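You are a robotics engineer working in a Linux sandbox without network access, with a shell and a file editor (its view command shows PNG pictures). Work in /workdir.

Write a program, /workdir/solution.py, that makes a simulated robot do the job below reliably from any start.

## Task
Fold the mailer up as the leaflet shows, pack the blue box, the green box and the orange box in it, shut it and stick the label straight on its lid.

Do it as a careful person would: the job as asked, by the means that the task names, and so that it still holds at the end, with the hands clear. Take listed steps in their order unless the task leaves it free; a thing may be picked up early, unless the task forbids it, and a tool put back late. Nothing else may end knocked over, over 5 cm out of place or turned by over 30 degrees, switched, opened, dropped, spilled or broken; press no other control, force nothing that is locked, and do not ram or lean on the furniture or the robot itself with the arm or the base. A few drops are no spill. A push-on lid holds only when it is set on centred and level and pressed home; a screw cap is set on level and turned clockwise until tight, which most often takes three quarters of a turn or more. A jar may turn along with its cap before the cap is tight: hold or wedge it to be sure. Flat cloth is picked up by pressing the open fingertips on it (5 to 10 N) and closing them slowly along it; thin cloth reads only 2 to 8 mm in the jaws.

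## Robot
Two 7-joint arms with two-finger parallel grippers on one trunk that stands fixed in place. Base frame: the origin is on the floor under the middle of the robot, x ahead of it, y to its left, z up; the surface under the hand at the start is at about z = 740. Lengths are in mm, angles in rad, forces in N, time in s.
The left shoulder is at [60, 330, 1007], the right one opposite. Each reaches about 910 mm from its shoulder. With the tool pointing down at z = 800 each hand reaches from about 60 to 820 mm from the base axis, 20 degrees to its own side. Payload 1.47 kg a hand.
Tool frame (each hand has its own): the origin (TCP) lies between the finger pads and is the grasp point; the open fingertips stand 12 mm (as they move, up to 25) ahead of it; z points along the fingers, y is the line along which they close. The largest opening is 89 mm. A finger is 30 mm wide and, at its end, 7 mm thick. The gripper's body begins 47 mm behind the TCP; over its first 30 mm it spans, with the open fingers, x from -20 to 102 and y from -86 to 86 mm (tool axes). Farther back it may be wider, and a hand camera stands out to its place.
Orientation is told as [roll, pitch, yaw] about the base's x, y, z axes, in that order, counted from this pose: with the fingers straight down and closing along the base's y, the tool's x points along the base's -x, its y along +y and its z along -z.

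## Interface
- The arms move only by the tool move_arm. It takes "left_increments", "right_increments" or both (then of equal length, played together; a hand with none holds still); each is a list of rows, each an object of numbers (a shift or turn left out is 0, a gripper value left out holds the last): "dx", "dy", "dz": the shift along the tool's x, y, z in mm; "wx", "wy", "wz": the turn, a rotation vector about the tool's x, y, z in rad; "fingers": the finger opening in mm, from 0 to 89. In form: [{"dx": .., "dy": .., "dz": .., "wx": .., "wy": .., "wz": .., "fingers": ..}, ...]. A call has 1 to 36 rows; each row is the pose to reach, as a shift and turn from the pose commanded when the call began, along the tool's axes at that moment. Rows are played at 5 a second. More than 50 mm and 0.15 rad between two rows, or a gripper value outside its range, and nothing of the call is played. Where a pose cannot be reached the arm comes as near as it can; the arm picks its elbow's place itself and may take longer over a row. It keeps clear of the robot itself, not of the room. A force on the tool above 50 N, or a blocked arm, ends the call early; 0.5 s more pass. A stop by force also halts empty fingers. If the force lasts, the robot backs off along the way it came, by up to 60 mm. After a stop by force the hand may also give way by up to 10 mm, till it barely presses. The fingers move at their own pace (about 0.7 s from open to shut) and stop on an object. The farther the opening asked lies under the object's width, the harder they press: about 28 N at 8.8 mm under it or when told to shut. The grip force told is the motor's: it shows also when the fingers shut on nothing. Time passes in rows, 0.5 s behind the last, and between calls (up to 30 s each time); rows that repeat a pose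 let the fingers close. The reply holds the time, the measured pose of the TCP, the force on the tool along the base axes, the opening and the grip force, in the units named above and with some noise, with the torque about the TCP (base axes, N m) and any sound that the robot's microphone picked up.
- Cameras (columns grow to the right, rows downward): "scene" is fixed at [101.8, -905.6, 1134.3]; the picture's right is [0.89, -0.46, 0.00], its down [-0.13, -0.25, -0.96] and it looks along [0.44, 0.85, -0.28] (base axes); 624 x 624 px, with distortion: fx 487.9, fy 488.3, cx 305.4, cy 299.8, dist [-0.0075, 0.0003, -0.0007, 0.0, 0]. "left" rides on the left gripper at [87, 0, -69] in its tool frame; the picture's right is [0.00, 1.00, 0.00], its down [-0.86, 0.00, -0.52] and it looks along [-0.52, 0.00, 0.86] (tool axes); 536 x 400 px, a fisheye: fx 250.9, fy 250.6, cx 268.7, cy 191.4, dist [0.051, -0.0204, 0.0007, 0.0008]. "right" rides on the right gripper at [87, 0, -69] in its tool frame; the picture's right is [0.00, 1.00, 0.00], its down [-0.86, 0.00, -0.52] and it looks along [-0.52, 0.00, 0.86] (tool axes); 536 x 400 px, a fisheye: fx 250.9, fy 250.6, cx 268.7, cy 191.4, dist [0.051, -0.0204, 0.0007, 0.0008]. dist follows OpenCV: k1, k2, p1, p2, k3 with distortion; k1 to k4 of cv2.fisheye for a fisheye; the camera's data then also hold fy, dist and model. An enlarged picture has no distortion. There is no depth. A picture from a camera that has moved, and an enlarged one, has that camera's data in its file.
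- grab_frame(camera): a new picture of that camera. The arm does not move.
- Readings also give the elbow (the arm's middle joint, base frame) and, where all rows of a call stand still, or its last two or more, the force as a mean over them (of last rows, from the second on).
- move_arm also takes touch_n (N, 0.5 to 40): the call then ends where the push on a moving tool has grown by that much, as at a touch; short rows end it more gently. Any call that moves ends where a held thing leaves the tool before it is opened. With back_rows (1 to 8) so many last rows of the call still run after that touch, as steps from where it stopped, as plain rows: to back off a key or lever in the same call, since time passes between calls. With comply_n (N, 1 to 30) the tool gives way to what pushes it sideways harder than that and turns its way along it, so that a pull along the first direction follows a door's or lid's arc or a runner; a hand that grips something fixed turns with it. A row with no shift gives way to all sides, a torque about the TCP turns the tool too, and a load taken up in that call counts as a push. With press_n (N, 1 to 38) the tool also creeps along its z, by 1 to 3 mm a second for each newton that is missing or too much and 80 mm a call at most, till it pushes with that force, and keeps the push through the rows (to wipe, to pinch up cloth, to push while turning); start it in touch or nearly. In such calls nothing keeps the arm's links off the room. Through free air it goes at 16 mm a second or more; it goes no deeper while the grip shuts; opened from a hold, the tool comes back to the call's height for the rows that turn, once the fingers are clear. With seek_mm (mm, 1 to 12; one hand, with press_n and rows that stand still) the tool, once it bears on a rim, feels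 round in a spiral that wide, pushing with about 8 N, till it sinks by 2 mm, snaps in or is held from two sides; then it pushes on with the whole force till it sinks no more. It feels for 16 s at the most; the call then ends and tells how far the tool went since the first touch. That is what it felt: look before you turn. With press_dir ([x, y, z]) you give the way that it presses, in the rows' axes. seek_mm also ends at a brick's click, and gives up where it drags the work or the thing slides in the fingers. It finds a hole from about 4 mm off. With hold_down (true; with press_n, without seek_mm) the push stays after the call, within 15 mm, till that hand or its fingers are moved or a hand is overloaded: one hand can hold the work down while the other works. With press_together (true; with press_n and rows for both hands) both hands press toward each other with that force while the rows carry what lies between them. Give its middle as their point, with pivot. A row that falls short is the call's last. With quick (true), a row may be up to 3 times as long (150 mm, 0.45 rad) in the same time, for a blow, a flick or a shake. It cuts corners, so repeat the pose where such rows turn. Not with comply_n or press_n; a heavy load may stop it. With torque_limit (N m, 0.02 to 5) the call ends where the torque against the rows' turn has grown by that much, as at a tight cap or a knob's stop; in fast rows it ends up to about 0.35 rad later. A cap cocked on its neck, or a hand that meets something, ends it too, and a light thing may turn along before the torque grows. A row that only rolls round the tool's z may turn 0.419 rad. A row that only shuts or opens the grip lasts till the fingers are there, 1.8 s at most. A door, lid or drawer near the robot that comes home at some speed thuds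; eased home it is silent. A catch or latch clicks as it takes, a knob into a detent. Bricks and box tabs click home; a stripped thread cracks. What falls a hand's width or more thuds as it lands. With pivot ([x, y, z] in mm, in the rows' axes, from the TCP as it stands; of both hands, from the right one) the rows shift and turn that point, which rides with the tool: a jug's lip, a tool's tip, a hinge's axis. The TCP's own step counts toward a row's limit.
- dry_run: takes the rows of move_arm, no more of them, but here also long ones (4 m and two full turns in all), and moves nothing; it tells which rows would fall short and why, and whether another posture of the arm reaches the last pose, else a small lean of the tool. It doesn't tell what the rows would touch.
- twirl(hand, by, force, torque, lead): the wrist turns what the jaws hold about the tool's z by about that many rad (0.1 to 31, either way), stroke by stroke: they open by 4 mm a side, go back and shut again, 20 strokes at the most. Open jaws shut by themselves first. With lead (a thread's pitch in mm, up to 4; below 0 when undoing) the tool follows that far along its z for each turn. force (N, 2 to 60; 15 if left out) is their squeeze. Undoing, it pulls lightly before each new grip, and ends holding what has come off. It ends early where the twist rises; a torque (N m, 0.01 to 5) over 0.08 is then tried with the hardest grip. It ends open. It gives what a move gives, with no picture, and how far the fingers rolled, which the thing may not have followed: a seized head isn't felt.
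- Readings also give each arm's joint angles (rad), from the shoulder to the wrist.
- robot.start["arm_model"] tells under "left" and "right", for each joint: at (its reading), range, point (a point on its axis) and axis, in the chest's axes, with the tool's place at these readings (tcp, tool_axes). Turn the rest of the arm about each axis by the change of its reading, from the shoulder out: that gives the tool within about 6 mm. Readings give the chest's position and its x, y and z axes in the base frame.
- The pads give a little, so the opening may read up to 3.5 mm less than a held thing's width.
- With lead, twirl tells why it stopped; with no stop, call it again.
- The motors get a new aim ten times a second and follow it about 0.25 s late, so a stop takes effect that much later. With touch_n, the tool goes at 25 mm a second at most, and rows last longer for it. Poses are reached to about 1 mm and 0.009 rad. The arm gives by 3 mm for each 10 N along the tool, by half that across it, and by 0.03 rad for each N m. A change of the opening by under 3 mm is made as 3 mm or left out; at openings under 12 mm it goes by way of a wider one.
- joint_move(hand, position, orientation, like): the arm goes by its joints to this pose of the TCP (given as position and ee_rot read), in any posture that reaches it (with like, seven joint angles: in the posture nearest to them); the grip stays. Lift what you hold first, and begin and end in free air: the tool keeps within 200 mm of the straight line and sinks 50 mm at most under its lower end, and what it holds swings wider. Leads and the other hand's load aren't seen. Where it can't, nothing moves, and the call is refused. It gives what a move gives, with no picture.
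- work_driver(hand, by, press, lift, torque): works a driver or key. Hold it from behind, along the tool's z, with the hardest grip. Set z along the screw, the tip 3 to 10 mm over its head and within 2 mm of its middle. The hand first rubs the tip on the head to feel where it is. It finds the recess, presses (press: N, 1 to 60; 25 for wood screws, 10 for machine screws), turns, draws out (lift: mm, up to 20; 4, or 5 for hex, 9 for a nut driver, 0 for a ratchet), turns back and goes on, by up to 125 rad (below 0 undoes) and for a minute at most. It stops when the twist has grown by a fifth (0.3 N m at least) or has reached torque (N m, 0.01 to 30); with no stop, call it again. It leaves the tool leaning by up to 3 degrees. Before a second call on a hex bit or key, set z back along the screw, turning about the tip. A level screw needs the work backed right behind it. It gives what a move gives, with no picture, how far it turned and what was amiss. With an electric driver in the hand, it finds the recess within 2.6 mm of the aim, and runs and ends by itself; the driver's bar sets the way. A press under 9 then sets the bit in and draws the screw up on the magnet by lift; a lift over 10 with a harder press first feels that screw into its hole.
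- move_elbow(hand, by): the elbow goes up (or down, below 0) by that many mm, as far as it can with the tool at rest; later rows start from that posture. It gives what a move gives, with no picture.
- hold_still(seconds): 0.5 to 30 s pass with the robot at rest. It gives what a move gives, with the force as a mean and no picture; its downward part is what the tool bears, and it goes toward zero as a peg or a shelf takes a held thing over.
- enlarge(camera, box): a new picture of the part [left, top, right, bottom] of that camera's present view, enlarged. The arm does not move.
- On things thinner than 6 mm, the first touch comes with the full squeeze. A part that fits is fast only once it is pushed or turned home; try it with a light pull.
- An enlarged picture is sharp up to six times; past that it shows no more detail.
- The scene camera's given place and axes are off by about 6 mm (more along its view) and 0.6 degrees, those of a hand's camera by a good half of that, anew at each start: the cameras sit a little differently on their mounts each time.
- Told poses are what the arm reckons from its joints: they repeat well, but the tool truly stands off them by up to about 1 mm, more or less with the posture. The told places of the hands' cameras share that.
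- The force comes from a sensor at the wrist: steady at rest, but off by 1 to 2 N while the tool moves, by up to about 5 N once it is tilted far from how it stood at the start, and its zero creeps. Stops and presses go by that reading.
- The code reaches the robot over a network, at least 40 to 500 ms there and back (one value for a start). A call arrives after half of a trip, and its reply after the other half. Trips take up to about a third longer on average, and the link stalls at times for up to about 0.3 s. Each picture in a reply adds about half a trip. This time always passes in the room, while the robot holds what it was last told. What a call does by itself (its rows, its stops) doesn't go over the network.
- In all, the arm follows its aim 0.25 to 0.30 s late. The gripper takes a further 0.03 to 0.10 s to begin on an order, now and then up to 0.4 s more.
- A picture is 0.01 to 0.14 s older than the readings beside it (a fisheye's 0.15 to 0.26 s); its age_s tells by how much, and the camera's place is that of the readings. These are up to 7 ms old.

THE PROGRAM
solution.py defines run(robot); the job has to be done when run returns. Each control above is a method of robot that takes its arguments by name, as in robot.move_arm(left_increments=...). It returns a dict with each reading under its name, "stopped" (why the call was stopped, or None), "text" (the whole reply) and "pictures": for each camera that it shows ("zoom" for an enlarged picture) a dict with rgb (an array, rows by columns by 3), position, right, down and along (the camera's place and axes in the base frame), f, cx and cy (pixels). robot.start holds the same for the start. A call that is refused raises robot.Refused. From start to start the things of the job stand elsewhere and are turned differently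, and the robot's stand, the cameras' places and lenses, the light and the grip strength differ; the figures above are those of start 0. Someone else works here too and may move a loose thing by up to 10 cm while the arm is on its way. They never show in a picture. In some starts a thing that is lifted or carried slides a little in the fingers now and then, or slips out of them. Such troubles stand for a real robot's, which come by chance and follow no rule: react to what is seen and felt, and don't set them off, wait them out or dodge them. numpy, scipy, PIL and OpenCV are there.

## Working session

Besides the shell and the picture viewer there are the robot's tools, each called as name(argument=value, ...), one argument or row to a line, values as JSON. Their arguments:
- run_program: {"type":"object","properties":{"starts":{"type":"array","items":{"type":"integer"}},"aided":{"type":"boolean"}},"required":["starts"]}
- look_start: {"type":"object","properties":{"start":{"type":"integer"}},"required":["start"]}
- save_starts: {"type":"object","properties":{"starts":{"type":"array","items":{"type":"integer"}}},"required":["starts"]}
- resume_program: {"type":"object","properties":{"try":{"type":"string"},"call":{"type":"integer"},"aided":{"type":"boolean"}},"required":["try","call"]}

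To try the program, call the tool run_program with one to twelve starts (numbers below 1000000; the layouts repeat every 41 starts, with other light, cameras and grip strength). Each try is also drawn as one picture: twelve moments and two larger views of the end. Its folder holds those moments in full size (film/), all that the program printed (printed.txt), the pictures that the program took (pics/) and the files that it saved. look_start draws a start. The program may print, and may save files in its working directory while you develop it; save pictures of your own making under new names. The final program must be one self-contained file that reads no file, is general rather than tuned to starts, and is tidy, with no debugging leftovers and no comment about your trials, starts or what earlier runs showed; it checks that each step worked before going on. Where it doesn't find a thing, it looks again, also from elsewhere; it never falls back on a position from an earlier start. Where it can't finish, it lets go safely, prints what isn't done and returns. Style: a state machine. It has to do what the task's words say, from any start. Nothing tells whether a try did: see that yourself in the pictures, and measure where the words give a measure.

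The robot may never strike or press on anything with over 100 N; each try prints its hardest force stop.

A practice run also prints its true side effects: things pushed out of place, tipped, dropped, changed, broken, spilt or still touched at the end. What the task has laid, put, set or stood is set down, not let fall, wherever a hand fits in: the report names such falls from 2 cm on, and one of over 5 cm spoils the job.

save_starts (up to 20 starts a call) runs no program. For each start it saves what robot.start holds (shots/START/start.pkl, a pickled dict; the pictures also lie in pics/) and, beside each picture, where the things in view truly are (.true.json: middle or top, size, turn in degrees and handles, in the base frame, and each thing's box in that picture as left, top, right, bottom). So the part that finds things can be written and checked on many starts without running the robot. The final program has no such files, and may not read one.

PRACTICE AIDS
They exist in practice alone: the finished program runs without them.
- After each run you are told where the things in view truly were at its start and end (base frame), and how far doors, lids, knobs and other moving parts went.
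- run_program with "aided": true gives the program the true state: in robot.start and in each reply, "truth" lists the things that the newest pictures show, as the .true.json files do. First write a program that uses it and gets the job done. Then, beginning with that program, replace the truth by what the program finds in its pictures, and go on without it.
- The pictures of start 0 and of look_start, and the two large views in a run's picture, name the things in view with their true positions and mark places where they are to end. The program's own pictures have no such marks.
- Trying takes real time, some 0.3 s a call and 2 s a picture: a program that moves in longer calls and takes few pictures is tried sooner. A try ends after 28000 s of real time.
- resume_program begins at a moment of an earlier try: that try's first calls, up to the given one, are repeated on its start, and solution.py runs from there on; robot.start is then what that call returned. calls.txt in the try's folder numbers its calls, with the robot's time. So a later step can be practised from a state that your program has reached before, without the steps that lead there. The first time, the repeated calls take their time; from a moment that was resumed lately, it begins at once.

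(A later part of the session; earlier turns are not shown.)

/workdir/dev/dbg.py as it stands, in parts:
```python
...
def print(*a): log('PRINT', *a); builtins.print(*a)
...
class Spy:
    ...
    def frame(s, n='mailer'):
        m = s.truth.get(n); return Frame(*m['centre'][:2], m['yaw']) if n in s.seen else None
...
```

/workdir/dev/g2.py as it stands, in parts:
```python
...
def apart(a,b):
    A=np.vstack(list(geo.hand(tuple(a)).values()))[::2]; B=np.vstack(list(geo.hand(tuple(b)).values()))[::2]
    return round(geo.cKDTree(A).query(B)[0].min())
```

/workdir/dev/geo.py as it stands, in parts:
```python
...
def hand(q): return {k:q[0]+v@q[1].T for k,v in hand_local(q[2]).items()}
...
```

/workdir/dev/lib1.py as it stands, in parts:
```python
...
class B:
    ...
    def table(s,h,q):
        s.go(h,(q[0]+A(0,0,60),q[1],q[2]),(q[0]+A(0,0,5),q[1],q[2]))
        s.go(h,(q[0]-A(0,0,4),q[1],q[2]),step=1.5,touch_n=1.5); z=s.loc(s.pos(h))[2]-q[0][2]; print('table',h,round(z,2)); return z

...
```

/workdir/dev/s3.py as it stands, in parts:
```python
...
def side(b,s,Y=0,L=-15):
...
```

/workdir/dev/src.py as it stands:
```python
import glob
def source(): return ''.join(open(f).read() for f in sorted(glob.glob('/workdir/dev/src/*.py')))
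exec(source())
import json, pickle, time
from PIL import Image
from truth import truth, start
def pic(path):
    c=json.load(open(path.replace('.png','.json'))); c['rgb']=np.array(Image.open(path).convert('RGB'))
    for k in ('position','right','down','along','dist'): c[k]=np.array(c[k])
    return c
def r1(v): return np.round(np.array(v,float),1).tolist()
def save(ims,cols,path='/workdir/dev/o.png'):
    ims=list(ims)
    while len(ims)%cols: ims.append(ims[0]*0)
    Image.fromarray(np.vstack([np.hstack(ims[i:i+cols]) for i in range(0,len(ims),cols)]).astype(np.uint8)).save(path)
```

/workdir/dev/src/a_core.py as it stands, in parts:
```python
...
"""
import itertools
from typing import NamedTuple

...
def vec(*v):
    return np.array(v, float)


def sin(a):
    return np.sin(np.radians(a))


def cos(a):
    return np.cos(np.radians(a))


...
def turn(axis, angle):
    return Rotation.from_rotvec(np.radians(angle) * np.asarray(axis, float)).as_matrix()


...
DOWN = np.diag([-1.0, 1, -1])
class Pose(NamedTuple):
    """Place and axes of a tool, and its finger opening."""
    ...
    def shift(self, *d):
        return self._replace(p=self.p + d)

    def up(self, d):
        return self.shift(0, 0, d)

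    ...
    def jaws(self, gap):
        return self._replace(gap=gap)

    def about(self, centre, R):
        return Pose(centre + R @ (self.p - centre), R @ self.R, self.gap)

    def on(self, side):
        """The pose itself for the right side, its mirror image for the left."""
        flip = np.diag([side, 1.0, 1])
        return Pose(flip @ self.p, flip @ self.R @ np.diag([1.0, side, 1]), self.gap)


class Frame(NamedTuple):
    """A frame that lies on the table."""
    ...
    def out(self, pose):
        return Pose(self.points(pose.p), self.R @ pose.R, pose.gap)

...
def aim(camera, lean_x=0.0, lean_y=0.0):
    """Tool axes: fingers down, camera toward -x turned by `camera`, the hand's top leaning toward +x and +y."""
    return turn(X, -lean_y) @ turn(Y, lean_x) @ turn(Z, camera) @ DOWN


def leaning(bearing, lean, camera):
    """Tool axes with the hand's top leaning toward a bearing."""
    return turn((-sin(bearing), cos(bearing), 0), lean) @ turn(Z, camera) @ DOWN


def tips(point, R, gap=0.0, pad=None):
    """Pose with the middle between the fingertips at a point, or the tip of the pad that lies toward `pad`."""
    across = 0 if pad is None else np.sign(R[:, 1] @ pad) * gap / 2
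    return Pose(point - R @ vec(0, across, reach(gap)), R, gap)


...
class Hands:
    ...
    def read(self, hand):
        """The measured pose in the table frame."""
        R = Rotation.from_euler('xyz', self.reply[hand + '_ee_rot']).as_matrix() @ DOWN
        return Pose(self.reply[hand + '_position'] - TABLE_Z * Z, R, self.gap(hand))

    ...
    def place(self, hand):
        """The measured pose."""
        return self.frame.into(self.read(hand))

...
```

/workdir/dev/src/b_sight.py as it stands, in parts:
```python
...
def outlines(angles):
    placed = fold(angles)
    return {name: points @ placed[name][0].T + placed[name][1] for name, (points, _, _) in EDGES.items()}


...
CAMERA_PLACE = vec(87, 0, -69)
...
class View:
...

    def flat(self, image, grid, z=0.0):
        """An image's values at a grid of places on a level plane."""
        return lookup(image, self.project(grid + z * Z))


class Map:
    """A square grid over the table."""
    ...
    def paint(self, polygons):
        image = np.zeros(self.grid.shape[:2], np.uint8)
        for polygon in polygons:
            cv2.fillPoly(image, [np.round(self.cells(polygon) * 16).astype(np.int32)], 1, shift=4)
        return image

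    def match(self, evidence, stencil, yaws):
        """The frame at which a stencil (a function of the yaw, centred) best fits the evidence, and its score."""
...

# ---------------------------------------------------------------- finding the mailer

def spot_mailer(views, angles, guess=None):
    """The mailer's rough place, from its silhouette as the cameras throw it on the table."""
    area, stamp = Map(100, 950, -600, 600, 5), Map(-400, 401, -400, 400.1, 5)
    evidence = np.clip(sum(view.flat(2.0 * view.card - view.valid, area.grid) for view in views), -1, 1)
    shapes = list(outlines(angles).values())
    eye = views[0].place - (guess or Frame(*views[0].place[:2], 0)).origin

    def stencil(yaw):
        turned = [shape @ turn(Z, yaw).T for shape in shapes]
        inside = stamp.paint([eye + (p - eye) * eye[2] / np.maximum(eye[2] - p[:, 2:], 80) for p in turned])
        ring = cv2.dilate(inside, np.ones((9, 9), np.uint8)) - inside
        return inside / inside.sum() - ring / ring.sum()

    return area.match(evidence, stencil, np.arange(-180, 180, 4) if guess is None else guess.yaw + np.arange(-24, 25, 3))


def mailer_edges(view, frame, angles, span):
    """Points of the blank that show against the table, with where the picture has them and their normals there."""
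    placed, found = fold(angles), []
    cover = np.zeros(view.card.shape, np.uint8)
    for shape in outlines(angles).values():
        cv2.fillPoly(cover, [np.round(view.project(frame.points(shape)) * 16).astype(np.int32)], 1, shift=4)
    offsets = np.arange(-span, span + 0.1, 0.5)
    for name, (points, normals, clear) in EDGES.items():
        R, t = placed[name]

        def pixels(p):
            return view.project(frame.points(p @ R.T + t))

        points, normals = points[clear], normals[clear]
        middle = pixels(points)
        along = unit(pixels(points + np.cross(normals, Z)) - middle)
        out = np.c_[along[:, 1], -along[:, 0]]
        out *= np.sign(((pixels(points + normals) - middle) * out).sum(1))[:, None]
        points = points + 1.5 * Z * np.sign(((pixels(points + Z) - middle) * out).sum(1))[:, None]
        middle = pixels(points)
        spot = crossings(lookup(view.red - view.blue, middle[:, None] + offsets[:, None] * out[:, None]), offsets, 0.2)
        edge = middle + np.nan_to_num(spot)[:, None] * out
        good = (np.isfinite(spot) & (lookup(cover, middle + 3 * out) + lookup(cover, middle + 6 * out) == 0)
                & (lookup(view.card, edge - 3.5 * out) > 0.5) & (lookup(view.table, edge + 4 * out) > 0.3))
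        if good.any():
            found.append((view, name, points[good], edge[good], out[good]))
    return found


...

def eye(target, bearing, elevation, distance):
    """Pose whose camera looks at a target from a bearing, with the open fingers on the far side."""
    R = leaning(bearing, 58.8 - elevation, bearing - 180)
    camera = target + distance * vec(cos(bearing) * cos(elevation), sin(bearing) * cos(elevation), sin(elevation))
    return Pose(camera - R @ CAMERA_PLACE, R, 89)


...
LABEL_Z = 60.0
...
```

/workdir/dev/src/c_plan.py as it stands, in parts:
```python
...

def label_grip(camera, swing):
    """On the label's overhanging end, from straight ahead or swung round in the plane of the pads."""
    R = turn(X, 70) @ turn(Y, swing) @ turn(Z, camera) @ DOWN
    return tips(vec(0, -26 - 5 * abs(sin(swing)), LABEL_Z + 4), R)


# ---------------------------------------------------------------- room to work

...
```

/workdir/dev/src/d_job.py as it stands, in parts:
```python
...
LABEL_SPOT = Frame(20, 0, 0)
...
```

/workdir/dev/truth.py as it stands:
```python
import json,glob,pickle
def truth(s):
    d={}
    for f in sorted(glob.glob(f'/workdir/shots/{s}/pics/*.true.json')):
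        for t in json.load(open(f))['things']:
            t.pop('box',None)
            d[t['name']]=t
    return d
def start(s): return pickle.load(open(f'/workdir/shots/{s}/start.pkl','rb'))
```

```bash
cd /workdir && python - <<'EOF'
p='dev/src/b_sight.py'; s=open(p).read()
old=s[s.index("def spot_mailer("):s.index("def mailer_edges(")]
new='''def shadow(area, eye, shapes):
    """The cells of a map that shapes hide from an eye."""
    return area.paint([eye + (p - eye) * eye[2] / np.maximum(eye[2] - p[:, 2:], 80) for p in shapes])


def spot_mailer(views, angles, guess=None, anyhow=False):
    """How well the mailer shows and its rough place, from its silhouette as the cameras throw it on the table."""
    area = Map(100, 950, -600, 600, 5)
    evidence = np.clip(sum(view.flat(2.0 * view.card - view.valid, area.grid) for view in views), -1, 1)
    shapes = list(outlines(angles).values())
    eye = views[0].place - (guess or Frame(*views[0].place[:2], 0)).origin

    def stencil(yaw):
        inside = shadow(AROUND, eye, [shape @ turn(Z, yaw).T for shape in shapes])
        ring = cv2.dilate(inside, np.ones((9, 9), np.uint8)) - inside
        return inside / inside.sum() - ring / ring.sum()

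    return area.match(evidence, stencil, np.arange(-180, 180, 4) if anyhow or not guess else guess.yaw + np.arange(-24, 25, 3))


def telltale(eye, angles, other):
    """Cells round the mailer that it hides from an eye only at these angles (+1), or only at the other ones (-1)."""
    a, b = (shadow(AROUND, eye, outlines(each).values()) for each in (angles, other))
    only_a, only_b = (cv2.erode(np.uint8(cells), np.ones((3, 3), np.uint8)) for cells in (a > b, b > a))
    return only_a - only_b.astype(float)


'''
s=s.replace(old,new)
s=s.replace('''# ---------------------------------------------------------------- finding the mailer

''','''# ---------------------------------------------------------------- finding the mailer

AROUND = Map(-400, 401, -400, 401, 5)


''')
s=s.replace('''    def flat(self, image, grid, z=0.0):''','''    def moved(self, origin, R):
        """The same picture, with places told in another frame."""
        view = copy.copy(self)
        view.place, view.axes = (self.place - origin) @ R, self.axes @ R
        return view

    def flat(self, image, grid, z=0.0):''')
s=s.replace('''def eye(target, bearing, elevation, distance):
    """Pose whose camera looks at a target from a bearing, with the open fingers on the far side."""
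    R = leaning(bearing, 58.8 - elevation, bearing - 180)
    camera = target + distance * vec(cos(bearing) * cos(elevation), sin(bearing) * cos(elevation), sin(elevation))
    return Pose(camera - R @ CAMERA_PLACE, R, 89)
''','''def outlook(target, bearing, elevation, distance):
    return target + distance * vec(cos(bearing) * cos(elevation), sin(bearing) * cos(elevation), sin(elevation))


def looking(target, bearing, elevation, distance):
    """Pose whose camera looks at a target from a bearing, with the open fingers on the far side."""
    R = leaning(bearing, 58.8 - elevation, bearing - 180)
    return Pose(outlook(target, bearing, elevation, distance) - R @ CAMERA_PLACE, R, 89)
''')
open(p,'w').write(s)
p='dev/src/a_core.py'; s=open(p).read()
s=s.replace("import itertools\n","import copy\nimport itertools\n")
open(p,'w').write(s)

p='dev/src/c_plan.py'; s=open(p).read()
old=s[s.index("def label_grip("):s.index("# ---------------------------------------------------------------- room to work")]
new='''LABEL_BEND, LABEL_TILT = vec(0, -15, LABEL_Z), turn(X, -25)


def label_grip(camera, swing):
    """On the label's overhanging end, which the pads bend up. The hand may be swung round in their plane."""
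    R = turn(X, 90) @ turn(Y, swing) @ turn(Z, camera) @ DOWN
    return tips(vec(0, -27 - 8 * abs(sin(swing)), LABEL_Z), R).about(LABEL_BEND, LABEL_TILT)


'''
s=s.replace(old,new)
open(p,'w').write(s)
EOF
cat > dev/t18.py <<'EOF'
from src import *
import geo,g2
ang={'front':90,'back':90,'lid':91,'tuck':88}
for h in ('left','right'): ang.update({h+' '+k:90 for k in ('front ear','back ear','wing','outer','top','inner')})
for sw in (0,25,70,-25,-70):
  for cam in (0,180):
    g=label_grip(cam,sw); h=geo.hand(tuple(g.up(-4).jaws(20))); lo=min(v[:,2].min() for v in h.values())
    F=np.vstack([h['f+'],h['f-']]); out=[]
    for d,gap in (((0,5,32),0),((0,5,32),10),((0,-20,40),10)):
        out.append(g2.chk(LABEL_SPOT.out(g.shift(*d).jaws(gap)),ang,lim=8))
    s=1 if sw>=0 else -1
    dab=LABEL_SPOT.out(tips(vec(0,28,72),aim(0,-15,10)).on(s))
    print(sw,cam,'low',round(lo),'ymax',round(F[F[:,2]<60][:,1].max()),out,g2.apart(dab,LABEL_SPOT.out(g.shift(0,5,32).jaws(10))))
EOF
cd dev; python t18.py
```

```text
0 0 low 30 ymax -29 [[], [], []] 26
0 180 low 30 ymax -29 [[], [], []] 26
25 0 low 27 ymax -28 [[], [], []] 27
25 180 low 27 ymax -28 [[], [], []] 27
70 0 low 11 ymax -24 [['kn/fw 2', 'body/fw 2', 'kn/lid 4', 'kn/tf 5', 'body/rfe 1', 'kn/row 8', 'body/row 0', 'kn/rwt 6', 'body/rwt 0', 'kn/riw 6', 'body/riw 5'], ['kn/fw 0', 'body/fw 2', 'kn/lid 2', 'kn/tf 2', 'body/rfe 1', 'body/row 0', 'kn/rwt 5', 'body/rwt 0', 'kn/riw 5', 'body/riw 5'], []] 29
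70 180 low 11 ymax -24 [['kn/fw 2', 'body/fw 2', 'kn/lid 4', 'kn/tf 5', 'body/rfe 1', 'kn/row 8', 'body/row 0', 'kn/rwt 6', 'body/rwt 0', 'kn/riw 6', 'body/riw 5'], ['kn/fw 0', 'body/fw 2', 'kn/lid 2', 'kn/tf 2', 'body/rfe 1', 'body/row 0', 'kn/rwt 5', 'body/rwt 0', 'kn/riw 5', 'body/riw 5'], []] 29
-25 0 low 27 ymax -28 [[], [], []] 27
-25 180 low 27 ymax -28 [[], [], []] 27
-70 0 low 11 ymax -24 [['kn/fw 2', 'body/fw 0', 'kn/lid 4', 'body/lid 0', 'cam/lid 4', 'kn/tf 4', 'body/tf 0', 'body/lfe 0', 'cam/lbe 0', 'body/llw 8', 'cam/llw 2', 'body/low 2', 'cam/low 0', 'body/lwt 0', 'cam/lwt 0', 'body/liw 1', 'cam/liw 0'], ['kn/fw 0', 'body/fw 0', 'kn/lid 2', 'body/lid 0', 'cam/lid 4', 'kn/tf 2', 'body/tf 0', 'body/lfe 0', 'cam/lbe 0', 'body/llw 8', 'cam/llw 2', 'body/low 2', 'cam/low 0', 'body/lwt 0', 'cam/lwt 0', 'body/liw 1', 'cam/liw 0'], ['cam/lid 5', 'cam/llw 5', 'cam/low 0', 'cam/lwt 0', 'cam/liw 1']] 29
-70 180 low 11 ymax -24 [['kn/fw 2', 'body/fw 0', 'kn/lid 4', 'body/lid 0', 'box/lid 7', 'kn/tf 4', 'body/tf 0', 'body/lfe 0', 'body/llw 8', 'box/llw 7', 'body/low 2', 'box/low 5', 'body/lwt 0', 'box/lwt 3', 'body/liw 1', 'box/liw 4'], ['kn/fw 0', 'body/fw 0', 'kn/lid 2', 'body/lid 0', 'box/lid 7', 'kn/tf 2', 'body/tf 0', 'body/lfe 0', 'body/llw 8', 'box/llw 7', 'body/low 2', 'box/low 5', 'body/lwt 0', 'box/lwt 3', 'body/liw 1', 'box/liw 4'], []] 29
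```

```bash
cd /workdir/dev && cat > t18.py <<'EOF'
from src import *
import geo,g2
ang={'front':90,'back':90,'lid':91,'tuck':88}
for h in ('left','right'): ang.update({h+' '+k:90 for k in ('front ear','back ear','wing','outer','top','inner')})
def lay(g,P,sink): return g.about(LABEL_BEND,turn(X,25-P)).shift(0,53-53*cos(P),12+53*sin(P)-sink)
for sw in (70,60,-70,-60,-45):
  for cam in (0,180):
    g=label_grip(cam,sw); out=[]
    for P in (30,35,40,45):
        c=g2.chk(LABEL_SPOT.out(lay(g,P,3).jaws(10)),ang,lim=20); out.append(min(c,key=lambda s:int(s.split()[1])) if c else '-')
    print(sw,cam,out)
EOF
python t18.py
```

```text
70 0 ['body/row 0', 'body/row 2', 'body/rwt 9', 'body/rwt 16']
70 180 ['body/row 0', 'body/row 2', 'body/rwt 9', 'body/rwt 16']
60 0 ['body/fw 10', 'body/fw 14', 'body/row 20', '-']
60 180 ['body/fw 10', 'body/fw 14', 'body/row 20', '-']
-70 0 ['body/fw 0', 'cam/low 0', 'cam/low 0', 'cam/low 0']
-70 180 ['body/fw 0', 'body/fw 3', 'body/fw 10', 'body/fw 18']
-60 0 ['cam/low 3', 'cam/low 6', 'cam/low 8', 'cam/low 10']
-60 180 ['body/fw 10', 'body/fw 14', '-', '-']
-45 0 ['f-/lid 16', '-', '-', '-']
-45 180 ['f+/lid 16', '-', '-', '-']
```

```bash
cd /workdir && wc -l dev/src/*.py
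```

```text
  430 dev/src/a_core.py
  399 dev/src/b_sight.py
  229 dev/src/c_plan.py
  584 dev/src/d_job.py
 1642 total
```

```bash
cd /workdir && cat dev/src/a_core.py
```

```text
"""Fold a one-piece mailer, pack three boxes in it, shut it and label it.

Lengths are in mm and angles in degrees (joint angles in rad). The table frame is the base
frame lowered onto the table top. The mailer frame has its origin under the middle of the
mailer's base, x to the right and y toward the lid; `side` is +1 for right and -1 for left.
"""
import copy
import itertools
from typing import NamedTuple

import cv2
import numpy as np
from scipy.optimize import least_squares
from scipy.spatial.transform import Rotation

TABLE_Z = 740.0
TRAVEL_Z = 320.0
HAND = {1: 'right', -1: 'left'}
SIDE = {'right': 1, 'left': -1}
OTHER = {'right': 'left', 'left': 'right'}


class Trouble(Exception):
    """A step did not work out."""


# ---------------------------------------------------------------- geometry

def vec(*v):
    return np.array(v, float)


def sin(a):
    return np.sin(np.radians(a))


def cos(a):
    return np.cos(np.radians(a))


def wrap(a):
    return (a + 180) % 360 - 180


def turn(axis, angle):
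    return Rotation.from_rotvec(np.radians(angle) * np.asarray(axis, float)).as_matrix()


X, Y, Z = np.eye(3)
DOWN = np.diag([-1.0, 1, -1])


class Pose(NamedTuple):
    """Place and axes of a tool, and its finger opening."""
    p: np.ndarray
    R: np.ndarray
    gap: float

    def shift(self, *d):
        return self._replace(p=self.p + d)

    def up(self, d):
        return self.shift(0, 0, d)

    def above(self, z=TRAVEL_Z):
        return self.up(max(0, z - self.p[2]))

    def back(self, d):
        return self.shift(*-d * self.R[:, 2])

    def jaws(self, gap):
        return self._replace(gap=gap)

    def about(self, centre, R):
        return Pose(centre + R @ (self.p - centre), R @ self.R, self.gap)

    def on(self, side):
        """The pose itself for the right side, its mirror image for the left."""
        flip = np.diag([side, 1.0, 1])
        return Pose(flip @ self.p, flip @ self.R @ np.diag([1.0, side, 1]), self.gap)


class Frame(NamedTuple):
    """A frame that lies on the table."""
    x: float
    y: float
    yaw: float

    @property
    def R(self):
        return turn(Z, self.yaw)

    @property
    def origin(self):
        return vec(self.x, self.y, 0)

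    def points(self, points):
        return np.asarray(points, float) @ self.R.T + self.origin

    def local(self, points):
        return (points - self.origin) @ self.R

    def out(self, pose):
        return Pose(self.points(pose.p), self.R @ pose.R, pose.gap)

    def into(self, pose):
        return Pose(self.local(pose.p), self.R.T @ pose.R, pose.gap)

    def toward(self, other, share):
        return Frame(*(np.array(self) + share * (np.array(other) - self)))

    def off(self, other):
        """Distance and turn between two frames."""
        return np.hypot(self.x - other.x, self.y - other.y), abs(wrap(self.yaw - other.yaw))


TABLE = Frame(0, 0, 0)


def between(a, b, step, angle):
    """How many rows of at most that step and angle (rad) lead from pose a to pose b."""
    swing = Rotation.from_matrix(b.R @ a.R.T).magnitude()
    return max(1, int(np.ceil(max(np.linalg.norm(b.p - a.p) / step, swing / angle) - 1e-6)))


def blend(a, b, count):
    swing = Rotation.from_matrix(b.R @ a.R.T).as_rotvec()
    shares = np.arange(1, count + 1) / count
    return [Pose(a.p + (b.p - a.p) * k, Rotation.from_rotvec(swing * k).as_matrix() @ a.R, b.gap) for k in shares]


# ---------------------------------------------------------------- the gripper

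def reach(gap):
    """How far the fingertips stand ahead of the TCP."""
    return np.sqrt(55 ** 2 - (gap / 2 - 9.03) ** 2) - 30


def aim(camera, lean_x=0.0, lean_y=0.0):
    """Tool axes: fingers down, camera toward -x turned by `camera`, the hand's top leaning toward +x and +y."""
    return turn(X, -lean_y) @ turn(Y, lean_x) @ turn(Z, camera) @ DOWN


def leaning(bearing, lean, camera):
    """Tool axes with the hand's top leaning toward a bearing."""
    return turn((-sin(bearing), cos(bearing), 0), lean) @ turn(Z, camera) @ DOWN


def tips(point, R, gap=0.0, pad=None):
    """Pose with the middle between the fingertips at a point, or the tip of the pad that lies toward `pad`."""
    across = 0 if pad is None else np.sign(R[:, 1] @ pad) * gap / 2
    return Pose(point - R @ vec(0, across, reach(gap)), R, gap)


FINGERS = np.array([(sx * x, sy * y, -z) for sx in (1, -1) for sy in (1, -1) for x, y, z in
                    [(12, 6, 0)] + [(16, 6, z) for z in range(4, 46)] + [(8.5, 11.5, z) for z in range(5, 46)]])


def poke(point, normal, R):
    """Pose in which the shut fingers' ends touch the plane through a point; the normal looks at the hand."""
    ends = FINGERS[FINGERS[:, 2] >= -5] @ R.T
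    return tips(point - normal * (ends @ normal).min(), R)


def stroke(edge, along, normal, depth, R):
    """Pose in which the shut fingers touch a flap's face, `depth` in from its free edge."""
    body = FINGERS @ R.T
    return tips(edge - along * depth + normal * (1.5 - (body[body @ along <= depth] @ normal).min()), R)


# ---------------------------------------------------------------- the arms

SHOULDER = vec(60, -330, 1007 - TABLE_Z)
JOINTS = np.array([(0, 0, 0), (0, 0, 0), (0, 0, 293), (52.5, 0, 293), (-25, 0, 635.5), (-25, 0, 635.5), (-101, 0, 732.5)])
TCP, TOOL_AXES = vec(-101, 0, 882.4), np.diag([-1.0, -1, 1])
LOWEST, HIGHEST = vec(-3.05, -2.02, -3.05, -0.05, -3.05, -1.65, -3.05), vec(3.05, 2.05, 3.05, 3.15, 3.05, 3.1, 3.05)
MIRROR = np.diag([1.0, -1, 1])
RADII = vec(*[60] * 3, *[55] * 9, *[48] * 3, 45, 45, 30)
SEEDS = np.array([(*upper, 2, *wrist, roll)
                  for upper in ((-1.1, 1, 1.3), (-0.4, 0.6, 1), (0.5, 0.3, 0), (1.3, 0.6, -0.8))
                  for wrist in ((0, 0.8), (1.6, 0.9), (-1.6, 0.9), (1.6, -0.9), (-1.6, -0.9), (0, -0.6))
                  for roll in (-2, 0, 2)])


def chain(Q):
    """Tool place and axes, joint axes and joint points of the right arm, for each row of joint angles."""
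    R, t = np.tile(np.eye(3), (len(Q), 1, 1)), SHOULDER
    axes, points = np.empty((2, len(Q), 7, 3))
    for i, joint in enumerate(JOINTS):
        k, u, v = (1, 2, 0) if i % 2 else (2, 0, 1)
        axes[:, i], points[:, i] = R[:, :, k], R @ joint + t
        c, s = np.cos(Q[:, i, None]), np.sin(Q[:, i, None])
        R[:, :, u], R[:, :, v] = R[:, :, u] * c + R[:, :, v] * s, R[:, :, v] * c - R[:, :, u] * s
        t = points[:, i] - R @ joint
    return R @ TCP + t, R @ TOOL_AXES, axes, points


def solve(Q, pose, rounds):
    """Bring each posture to the pose by the least joint motion; also tells by how much each falls short."""
    for i in range(rounds + 1):
        p, R, axes, points = chain(Q)
        error = np.c_[(pose.p - p) / 300, Rotation.from_matrix(pose.R @ R.transpose(0, 2, 1)).as_rotvec()]
        if i == rounds:
            return Q, 300 * np.linalg.norm(error, axis=1)
        J = np.concatenate([np.cross(axes, p[:, None] - points) / 300, axes], 2)
        step = (J @ np.linalg.solve(J.transpose(0, 2, 1) @ J + 1e-3 * np.eye(6), error[..., None]))[..., 0]
        Q = np.clip(Q + step * np.minimum(1, 0.4 / (abs(step).max(1, keepdims=True) + 1e-9)), LOWEST, HIGHEST)


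def balls(Q):
    """Centres of the balls (RADII) that stand for an arm, from its foot to its camera."""
    p, R, axes, points = chain(Q)
    shoulder, elbow, wrist = points[:, 0], points[:, 3], points[:, 4]
    bend, flange = wrist - 200 * axes[:, 4], points[:, 6] - 97 * axes[:, 6]
    links = ((shoulder - 267 * Z, shoulder, (0.3, 0.65, 1)), (shoulder, elbow, (0.3, 0.55, 0.8, 1)),
             (elbow, bend, (0.5, 1)), (bend, wrist, (0.33, 0.66, 1)), (flange, p, (0, 0.2, 0.4, 0.6)))
    centres = [a + (b - a) * k for a, b, shares in links for k in shares]
    return np.stack(centres + [p - 75 * R[:, :, 2], p + R @ vec(92, 0, -80)], 1)


def strain(Q, short, other):
    """How badly each posture suits: out of reach, near joint limits, itself, the other arm or the table."""
    def room(a, ra, b, rb):
        return (np.linalg.norm(a[:, :, None] - b[:, None], axis=-1) - ra[:, None] - rb).min((1, 2))

    def over(value, limit):
        return np.maximum(0, value - limit)

    arm = balls(Q)
    own = room(arm[:, 10:], RADII[10:], arm[:, :6], RADII[:6])
    mate = room(arm[:, 3:14], RADII[3:14], other[None], RADII)
    height = (arm[:, 4:12, 2] - RADII[4:12]).min(1)
    return (np.minimum(short, 60) + 12 * over(0.35, np.minimum(Q - LOWEST, HIGHEST - Q)).sum(1)
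            + over(40, own) / 5 + over(50, mate) / 8 + over(150, height) / 30
            + over(abs(Q[:, 2]), 1) / 2 + over(abs(Q[:, 4]), 1.2) / 2 + over(-0.4, Q[:, 1]) * 2)


def postures(hand, path, other, now=None):
    """Postures at the path's first pose and the strain of following it from each.

    `other` holds the other arm's joint angles. With `now`, the first posture is the one that rows lead to.
    """
    if hand == 'left':
        path = [Pose(MIRROR @ q.p, MIRROR @ q.R @ MIRROR, q.gap) for q in path]
    other = balls(np.array([other]))[0] @ MIRROR

    def follow(Q, poses):
        worst = np.zeros(len(Q))
        for a, b in zip([poses[0], *poses], poses):
            for pose in blend(a, b, between(a, b, 50, 0.2)):
                Q, short = solve(Q, pose, 4)
                worst = np.maximum(worst, strain(Q, short, other))
        return Q, worst

    first, lead = solve(SEEDS, path[0], 30)[0], np.zeros(1)
    if now is not None:
        p, R, _, _ = chain(np.array([now]))
        led, lead = follow(np.array([now]), [Pose(p[0], R[0], 0), path[0]])
        first = np.vstack([led, first])
    cost = follow(first, path)[1]
    cost[0] = max(cost[0], lead[0])
    return first, cost


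def overhead(hand, pose, z=TRAVEL_Z):
    """A pose of the table frame raised to a height, and drawn in where the arm would not reach that far."""
    pose = pose.above(z)
    out = pose.back(250).p - SHOULDER * (1, SIDE[hand], 1)
    length = np.hypot(*out[:2])
    excess = np.clip(length - np.sqrt(max(685 ** 2 - out[2] ** 2, 0)), 0, 120)
    return pose.shift(*-out[:2] * excess / length, 0)


REST = Pose(vec(340, -450, TRAVEL_Z + 20), aim(0), 89)
RESTING = solve(SEEDS[-17:-16], REST, 30)[0][0]


class Hands:
    """Moves the two hands through poses that are given in `frame`."""

    def __init__(self, robot):
        self.robot, self.frame = robot, TABLE
        self.reply = robot.start if 'left_position' in robot.start else robot.hold_still(seconds=0.5)
        self.aim = {hand: self.read(hand) for hand in OTHER}
        self.trust = dict.fromkeys(OTHER, 2)
        self.clicks = 0

    def read(self, hand):
        """The measured pose in the table frame."""
        R = Rotation.from_euler('xyz', self.reply[hand + '_ee_rot']).as_matrix() @ DOWN
        return Pose(self.reply[hand + '_position'] - TABLE_Z * Z, R, self.gap(hand))

    def gap(self, hand):
        return self.reply[hand + '_finger_gap']

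    def joints(self, hand):
        return self.reply[hand + '_joint angles']

    def force(self, hand):
        return self.frame.R.T @ self.reply[hand + '_contact_force']

    def at(self, hand):
        """The commanded pose."""
        return self.frame.into(self.aim[hand])

    def place(self, hand):
        """The measured pose."""
        return self.frame.into(self.read(hand))

    def adopt(self, hand, gap):
        self.aim[hand], self.trust[hand] = self.read(hand).jaws(gap), 0

    def track(self, hand):
        """Rows count from the commanded pose, which is never told: correct its estimate whenever the hand is free."""
        aim, now = self.aim[hand], self.read(hand)
        if np.linalg.norm(self.force(hand)) < 3:
            shift, swing = now.p - aim.p, Rotation.from_matrix(now.R @ aim.R.T).as_rotvec()
            lost = np.linalg.norm(shift) > 4 or np.linalg.norm(swing) > 0.05
            if lost or now.p[2] > 100:
                self.trust[hand] = 1 if lost else min(self.trust[hand] + 1, 8)
                k = 1 / self.trust[hand]
                self.aim[hand] = Pose(aim.p + k * shift, Rotation.from_rotvec(k * swing).as_matrix() @ aim.R, aim.gap)

    def send(self, rows, **options):
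        """One call of move_arm; tells how many rows were played, or 0 when a touch ended it."""
        for hand, poses in rows.items():
            p, R, _ = self.aim[hand]
            options[hand + '_increments'] = [
                dict(zip(('dx', 'dy', 'dz', 'wx', 'wy', 'wz', 'fingers'), map(float, (
                    *R.T @ (q.p - p), *Rotation.from_matrix(R.T @ q.R).as_rotvec(), np.clip(q.gap, 0, 89)))))
                for q in poses]
        self.reply = self.robot.move_arm(**options)
        text, stop = self.reply['text'], self.reply['stopped'] or ''
        self.clicks += 'click' in text
        for hand in OTHER:
            if stop or (hand in rows and 'out of reach' in text):
                self.adopt(hand, rows.get(hand, [self.aim[hand]])[-1].gap)
            elif hand in rows:
                self.aim[hand] = rows[hand][-1]
                self.track(hand)
        if 'left the tool' in stop:
            return int(stop.split('row ')[1].split()[0])
        if 'as was asked' in stop:
            return 0
        if stop:
            raise Trouble('the arm was stopped: ' + stop)
        for hand, poses in rows.items():
            if np.linalg.norm(self.aim[hand].p - poses[-1].p) > 12 and 'out of reach' in text:
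                raise Trouble(f'the {hand} hand cannot reach')
        return len(poses)

    def play(self, paths, step=40, angle=0.13, **options):
        """Lead hands through their poses together; tells whether a touch ended it."""
        def rows_between(start, goal):
            count = max(between(start[hand], goal[hand], step, angle) for hand in goal)
            return [dict(zip(goal, poses)) for poses in zip(*(blend(start[hand], goal[hand], count) for hand in goal))]

        kept, rows = dict(self.aim), []
        for poses in zip(*paths.values()):
            rows += rows_between(rows[-1] if rows else kept, dict(zip(paths, map(self.frame.out, poses))))
        while rows:
            played = self.send({hand: [row[hand] for row in rows[:36]] for hand in rows[0]}, **options)
            if not played:
                return True
            if self.reply['stopped']:
                played, rows = played - 1, [{**kept, **row} for row in rows]
            rows = rows[played:]
            if rows:
                rows[:1] = rows_between(self.aim, rows[0])
        return False

    def go(self, hand, *poses, **options):
        return self.play({hand: poses}, **options)

    def grip(self, hand, gap):
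        """Set the fingers and tell their opening. Letting go also relaxes the arm where it stands."""
        letting_go = gap > self.gap(hand) > self.aim[hand].gap
        self.go(hand, *[self.at(hand).jaws(gap)] * 3)
        if letting_go:
            self.adopt(hand, gap)
        return self.gap(hand)

    def wait(self, seconds):
        self.reply = self.robot.hold_still(seconds=seconds)

    def effort(self, hand, path, other=RESTING):
        """The least strain with which a hand can follow a path, and the posture for it."""
        path = [self.frame.out(q) for q in path]
        Q, cost = postures(hand, [overhead(hand, path[0]), *path], other)
        return cost.min(), Q[cost.argmin()]

    def over(self, hand, pose, z=TRAVEL_Z):
        return self.frame.into(overhead(hand, self.frame.out(pose), z))

    def fly(self, hand, pose, *later):
        """Go over the top to a pose, in a posture that suits the poses to come."""
        if self.aim[hand].p[2] < TRAVEL_Z - 5:
            self.go(hand, *[self.over(hand, self.at(hand), z) for z in (130, TRAVEL_Z)], step=48)
        path = [self.frame.out(q) for q in (self.over(hand, pose), pose, *later)]
        Q, cost = postures(hand, path, self.joints(OTHER[hand]), self.joints(hand))
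        if cost[0] > cost.min() + 0.7 or between(self.aim[hand], path[0], np.inf, 2.8) > 1:
            for like in Q[1 + np.argsort(cost[1:])[:6]]:
                try:
                    self.reply = self.robot.joint_move(
                        hand=hand, position=(path[0].p + TABLE_Z * Z).tolist(), like=like.tolist(),
                        orientation=Rotation.from_matrix(path[0].R @ DOWN).as_euler('xyz').tolist())
                except self.robot.Refused:
                    continue
                self.adopt(hand, self.aim[hand].gap)
                break
        self.go(hand, *[self.over(hand, pose, z) for z in (TRAVEL_Z, 130)], pose, step=48)

    def feel(self, hand, pose, depth=4):
        """Come down on a surface; tells by how much it lies above the pose."""
        self.go(hand, pose.up(30), pose.up(5))
        self.go(hand, pose.up(-depth), step=1.5, touch_n=1.5)
        return self.place(hand).p[2] - pose.p[2]

    def press(self, hand, pose, push):
        """From a pose that about touches, bear on the work with about that force vector."""
        self.go(hand, pose.up(6), pose.up(6))
        idle, shift = self.force(hand), push / 3.5
        for _ in range(6):
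            self.go(hand, pose.shift(*shift), step=4)
            missing = push + self.force(hand) - idle
            if np.linalg.norm(missing) < 3.5:
                return
            shift += missing / 3
        if abs(missing[2]) > 8:
            raise Trouble('nothing bears the hand')
```

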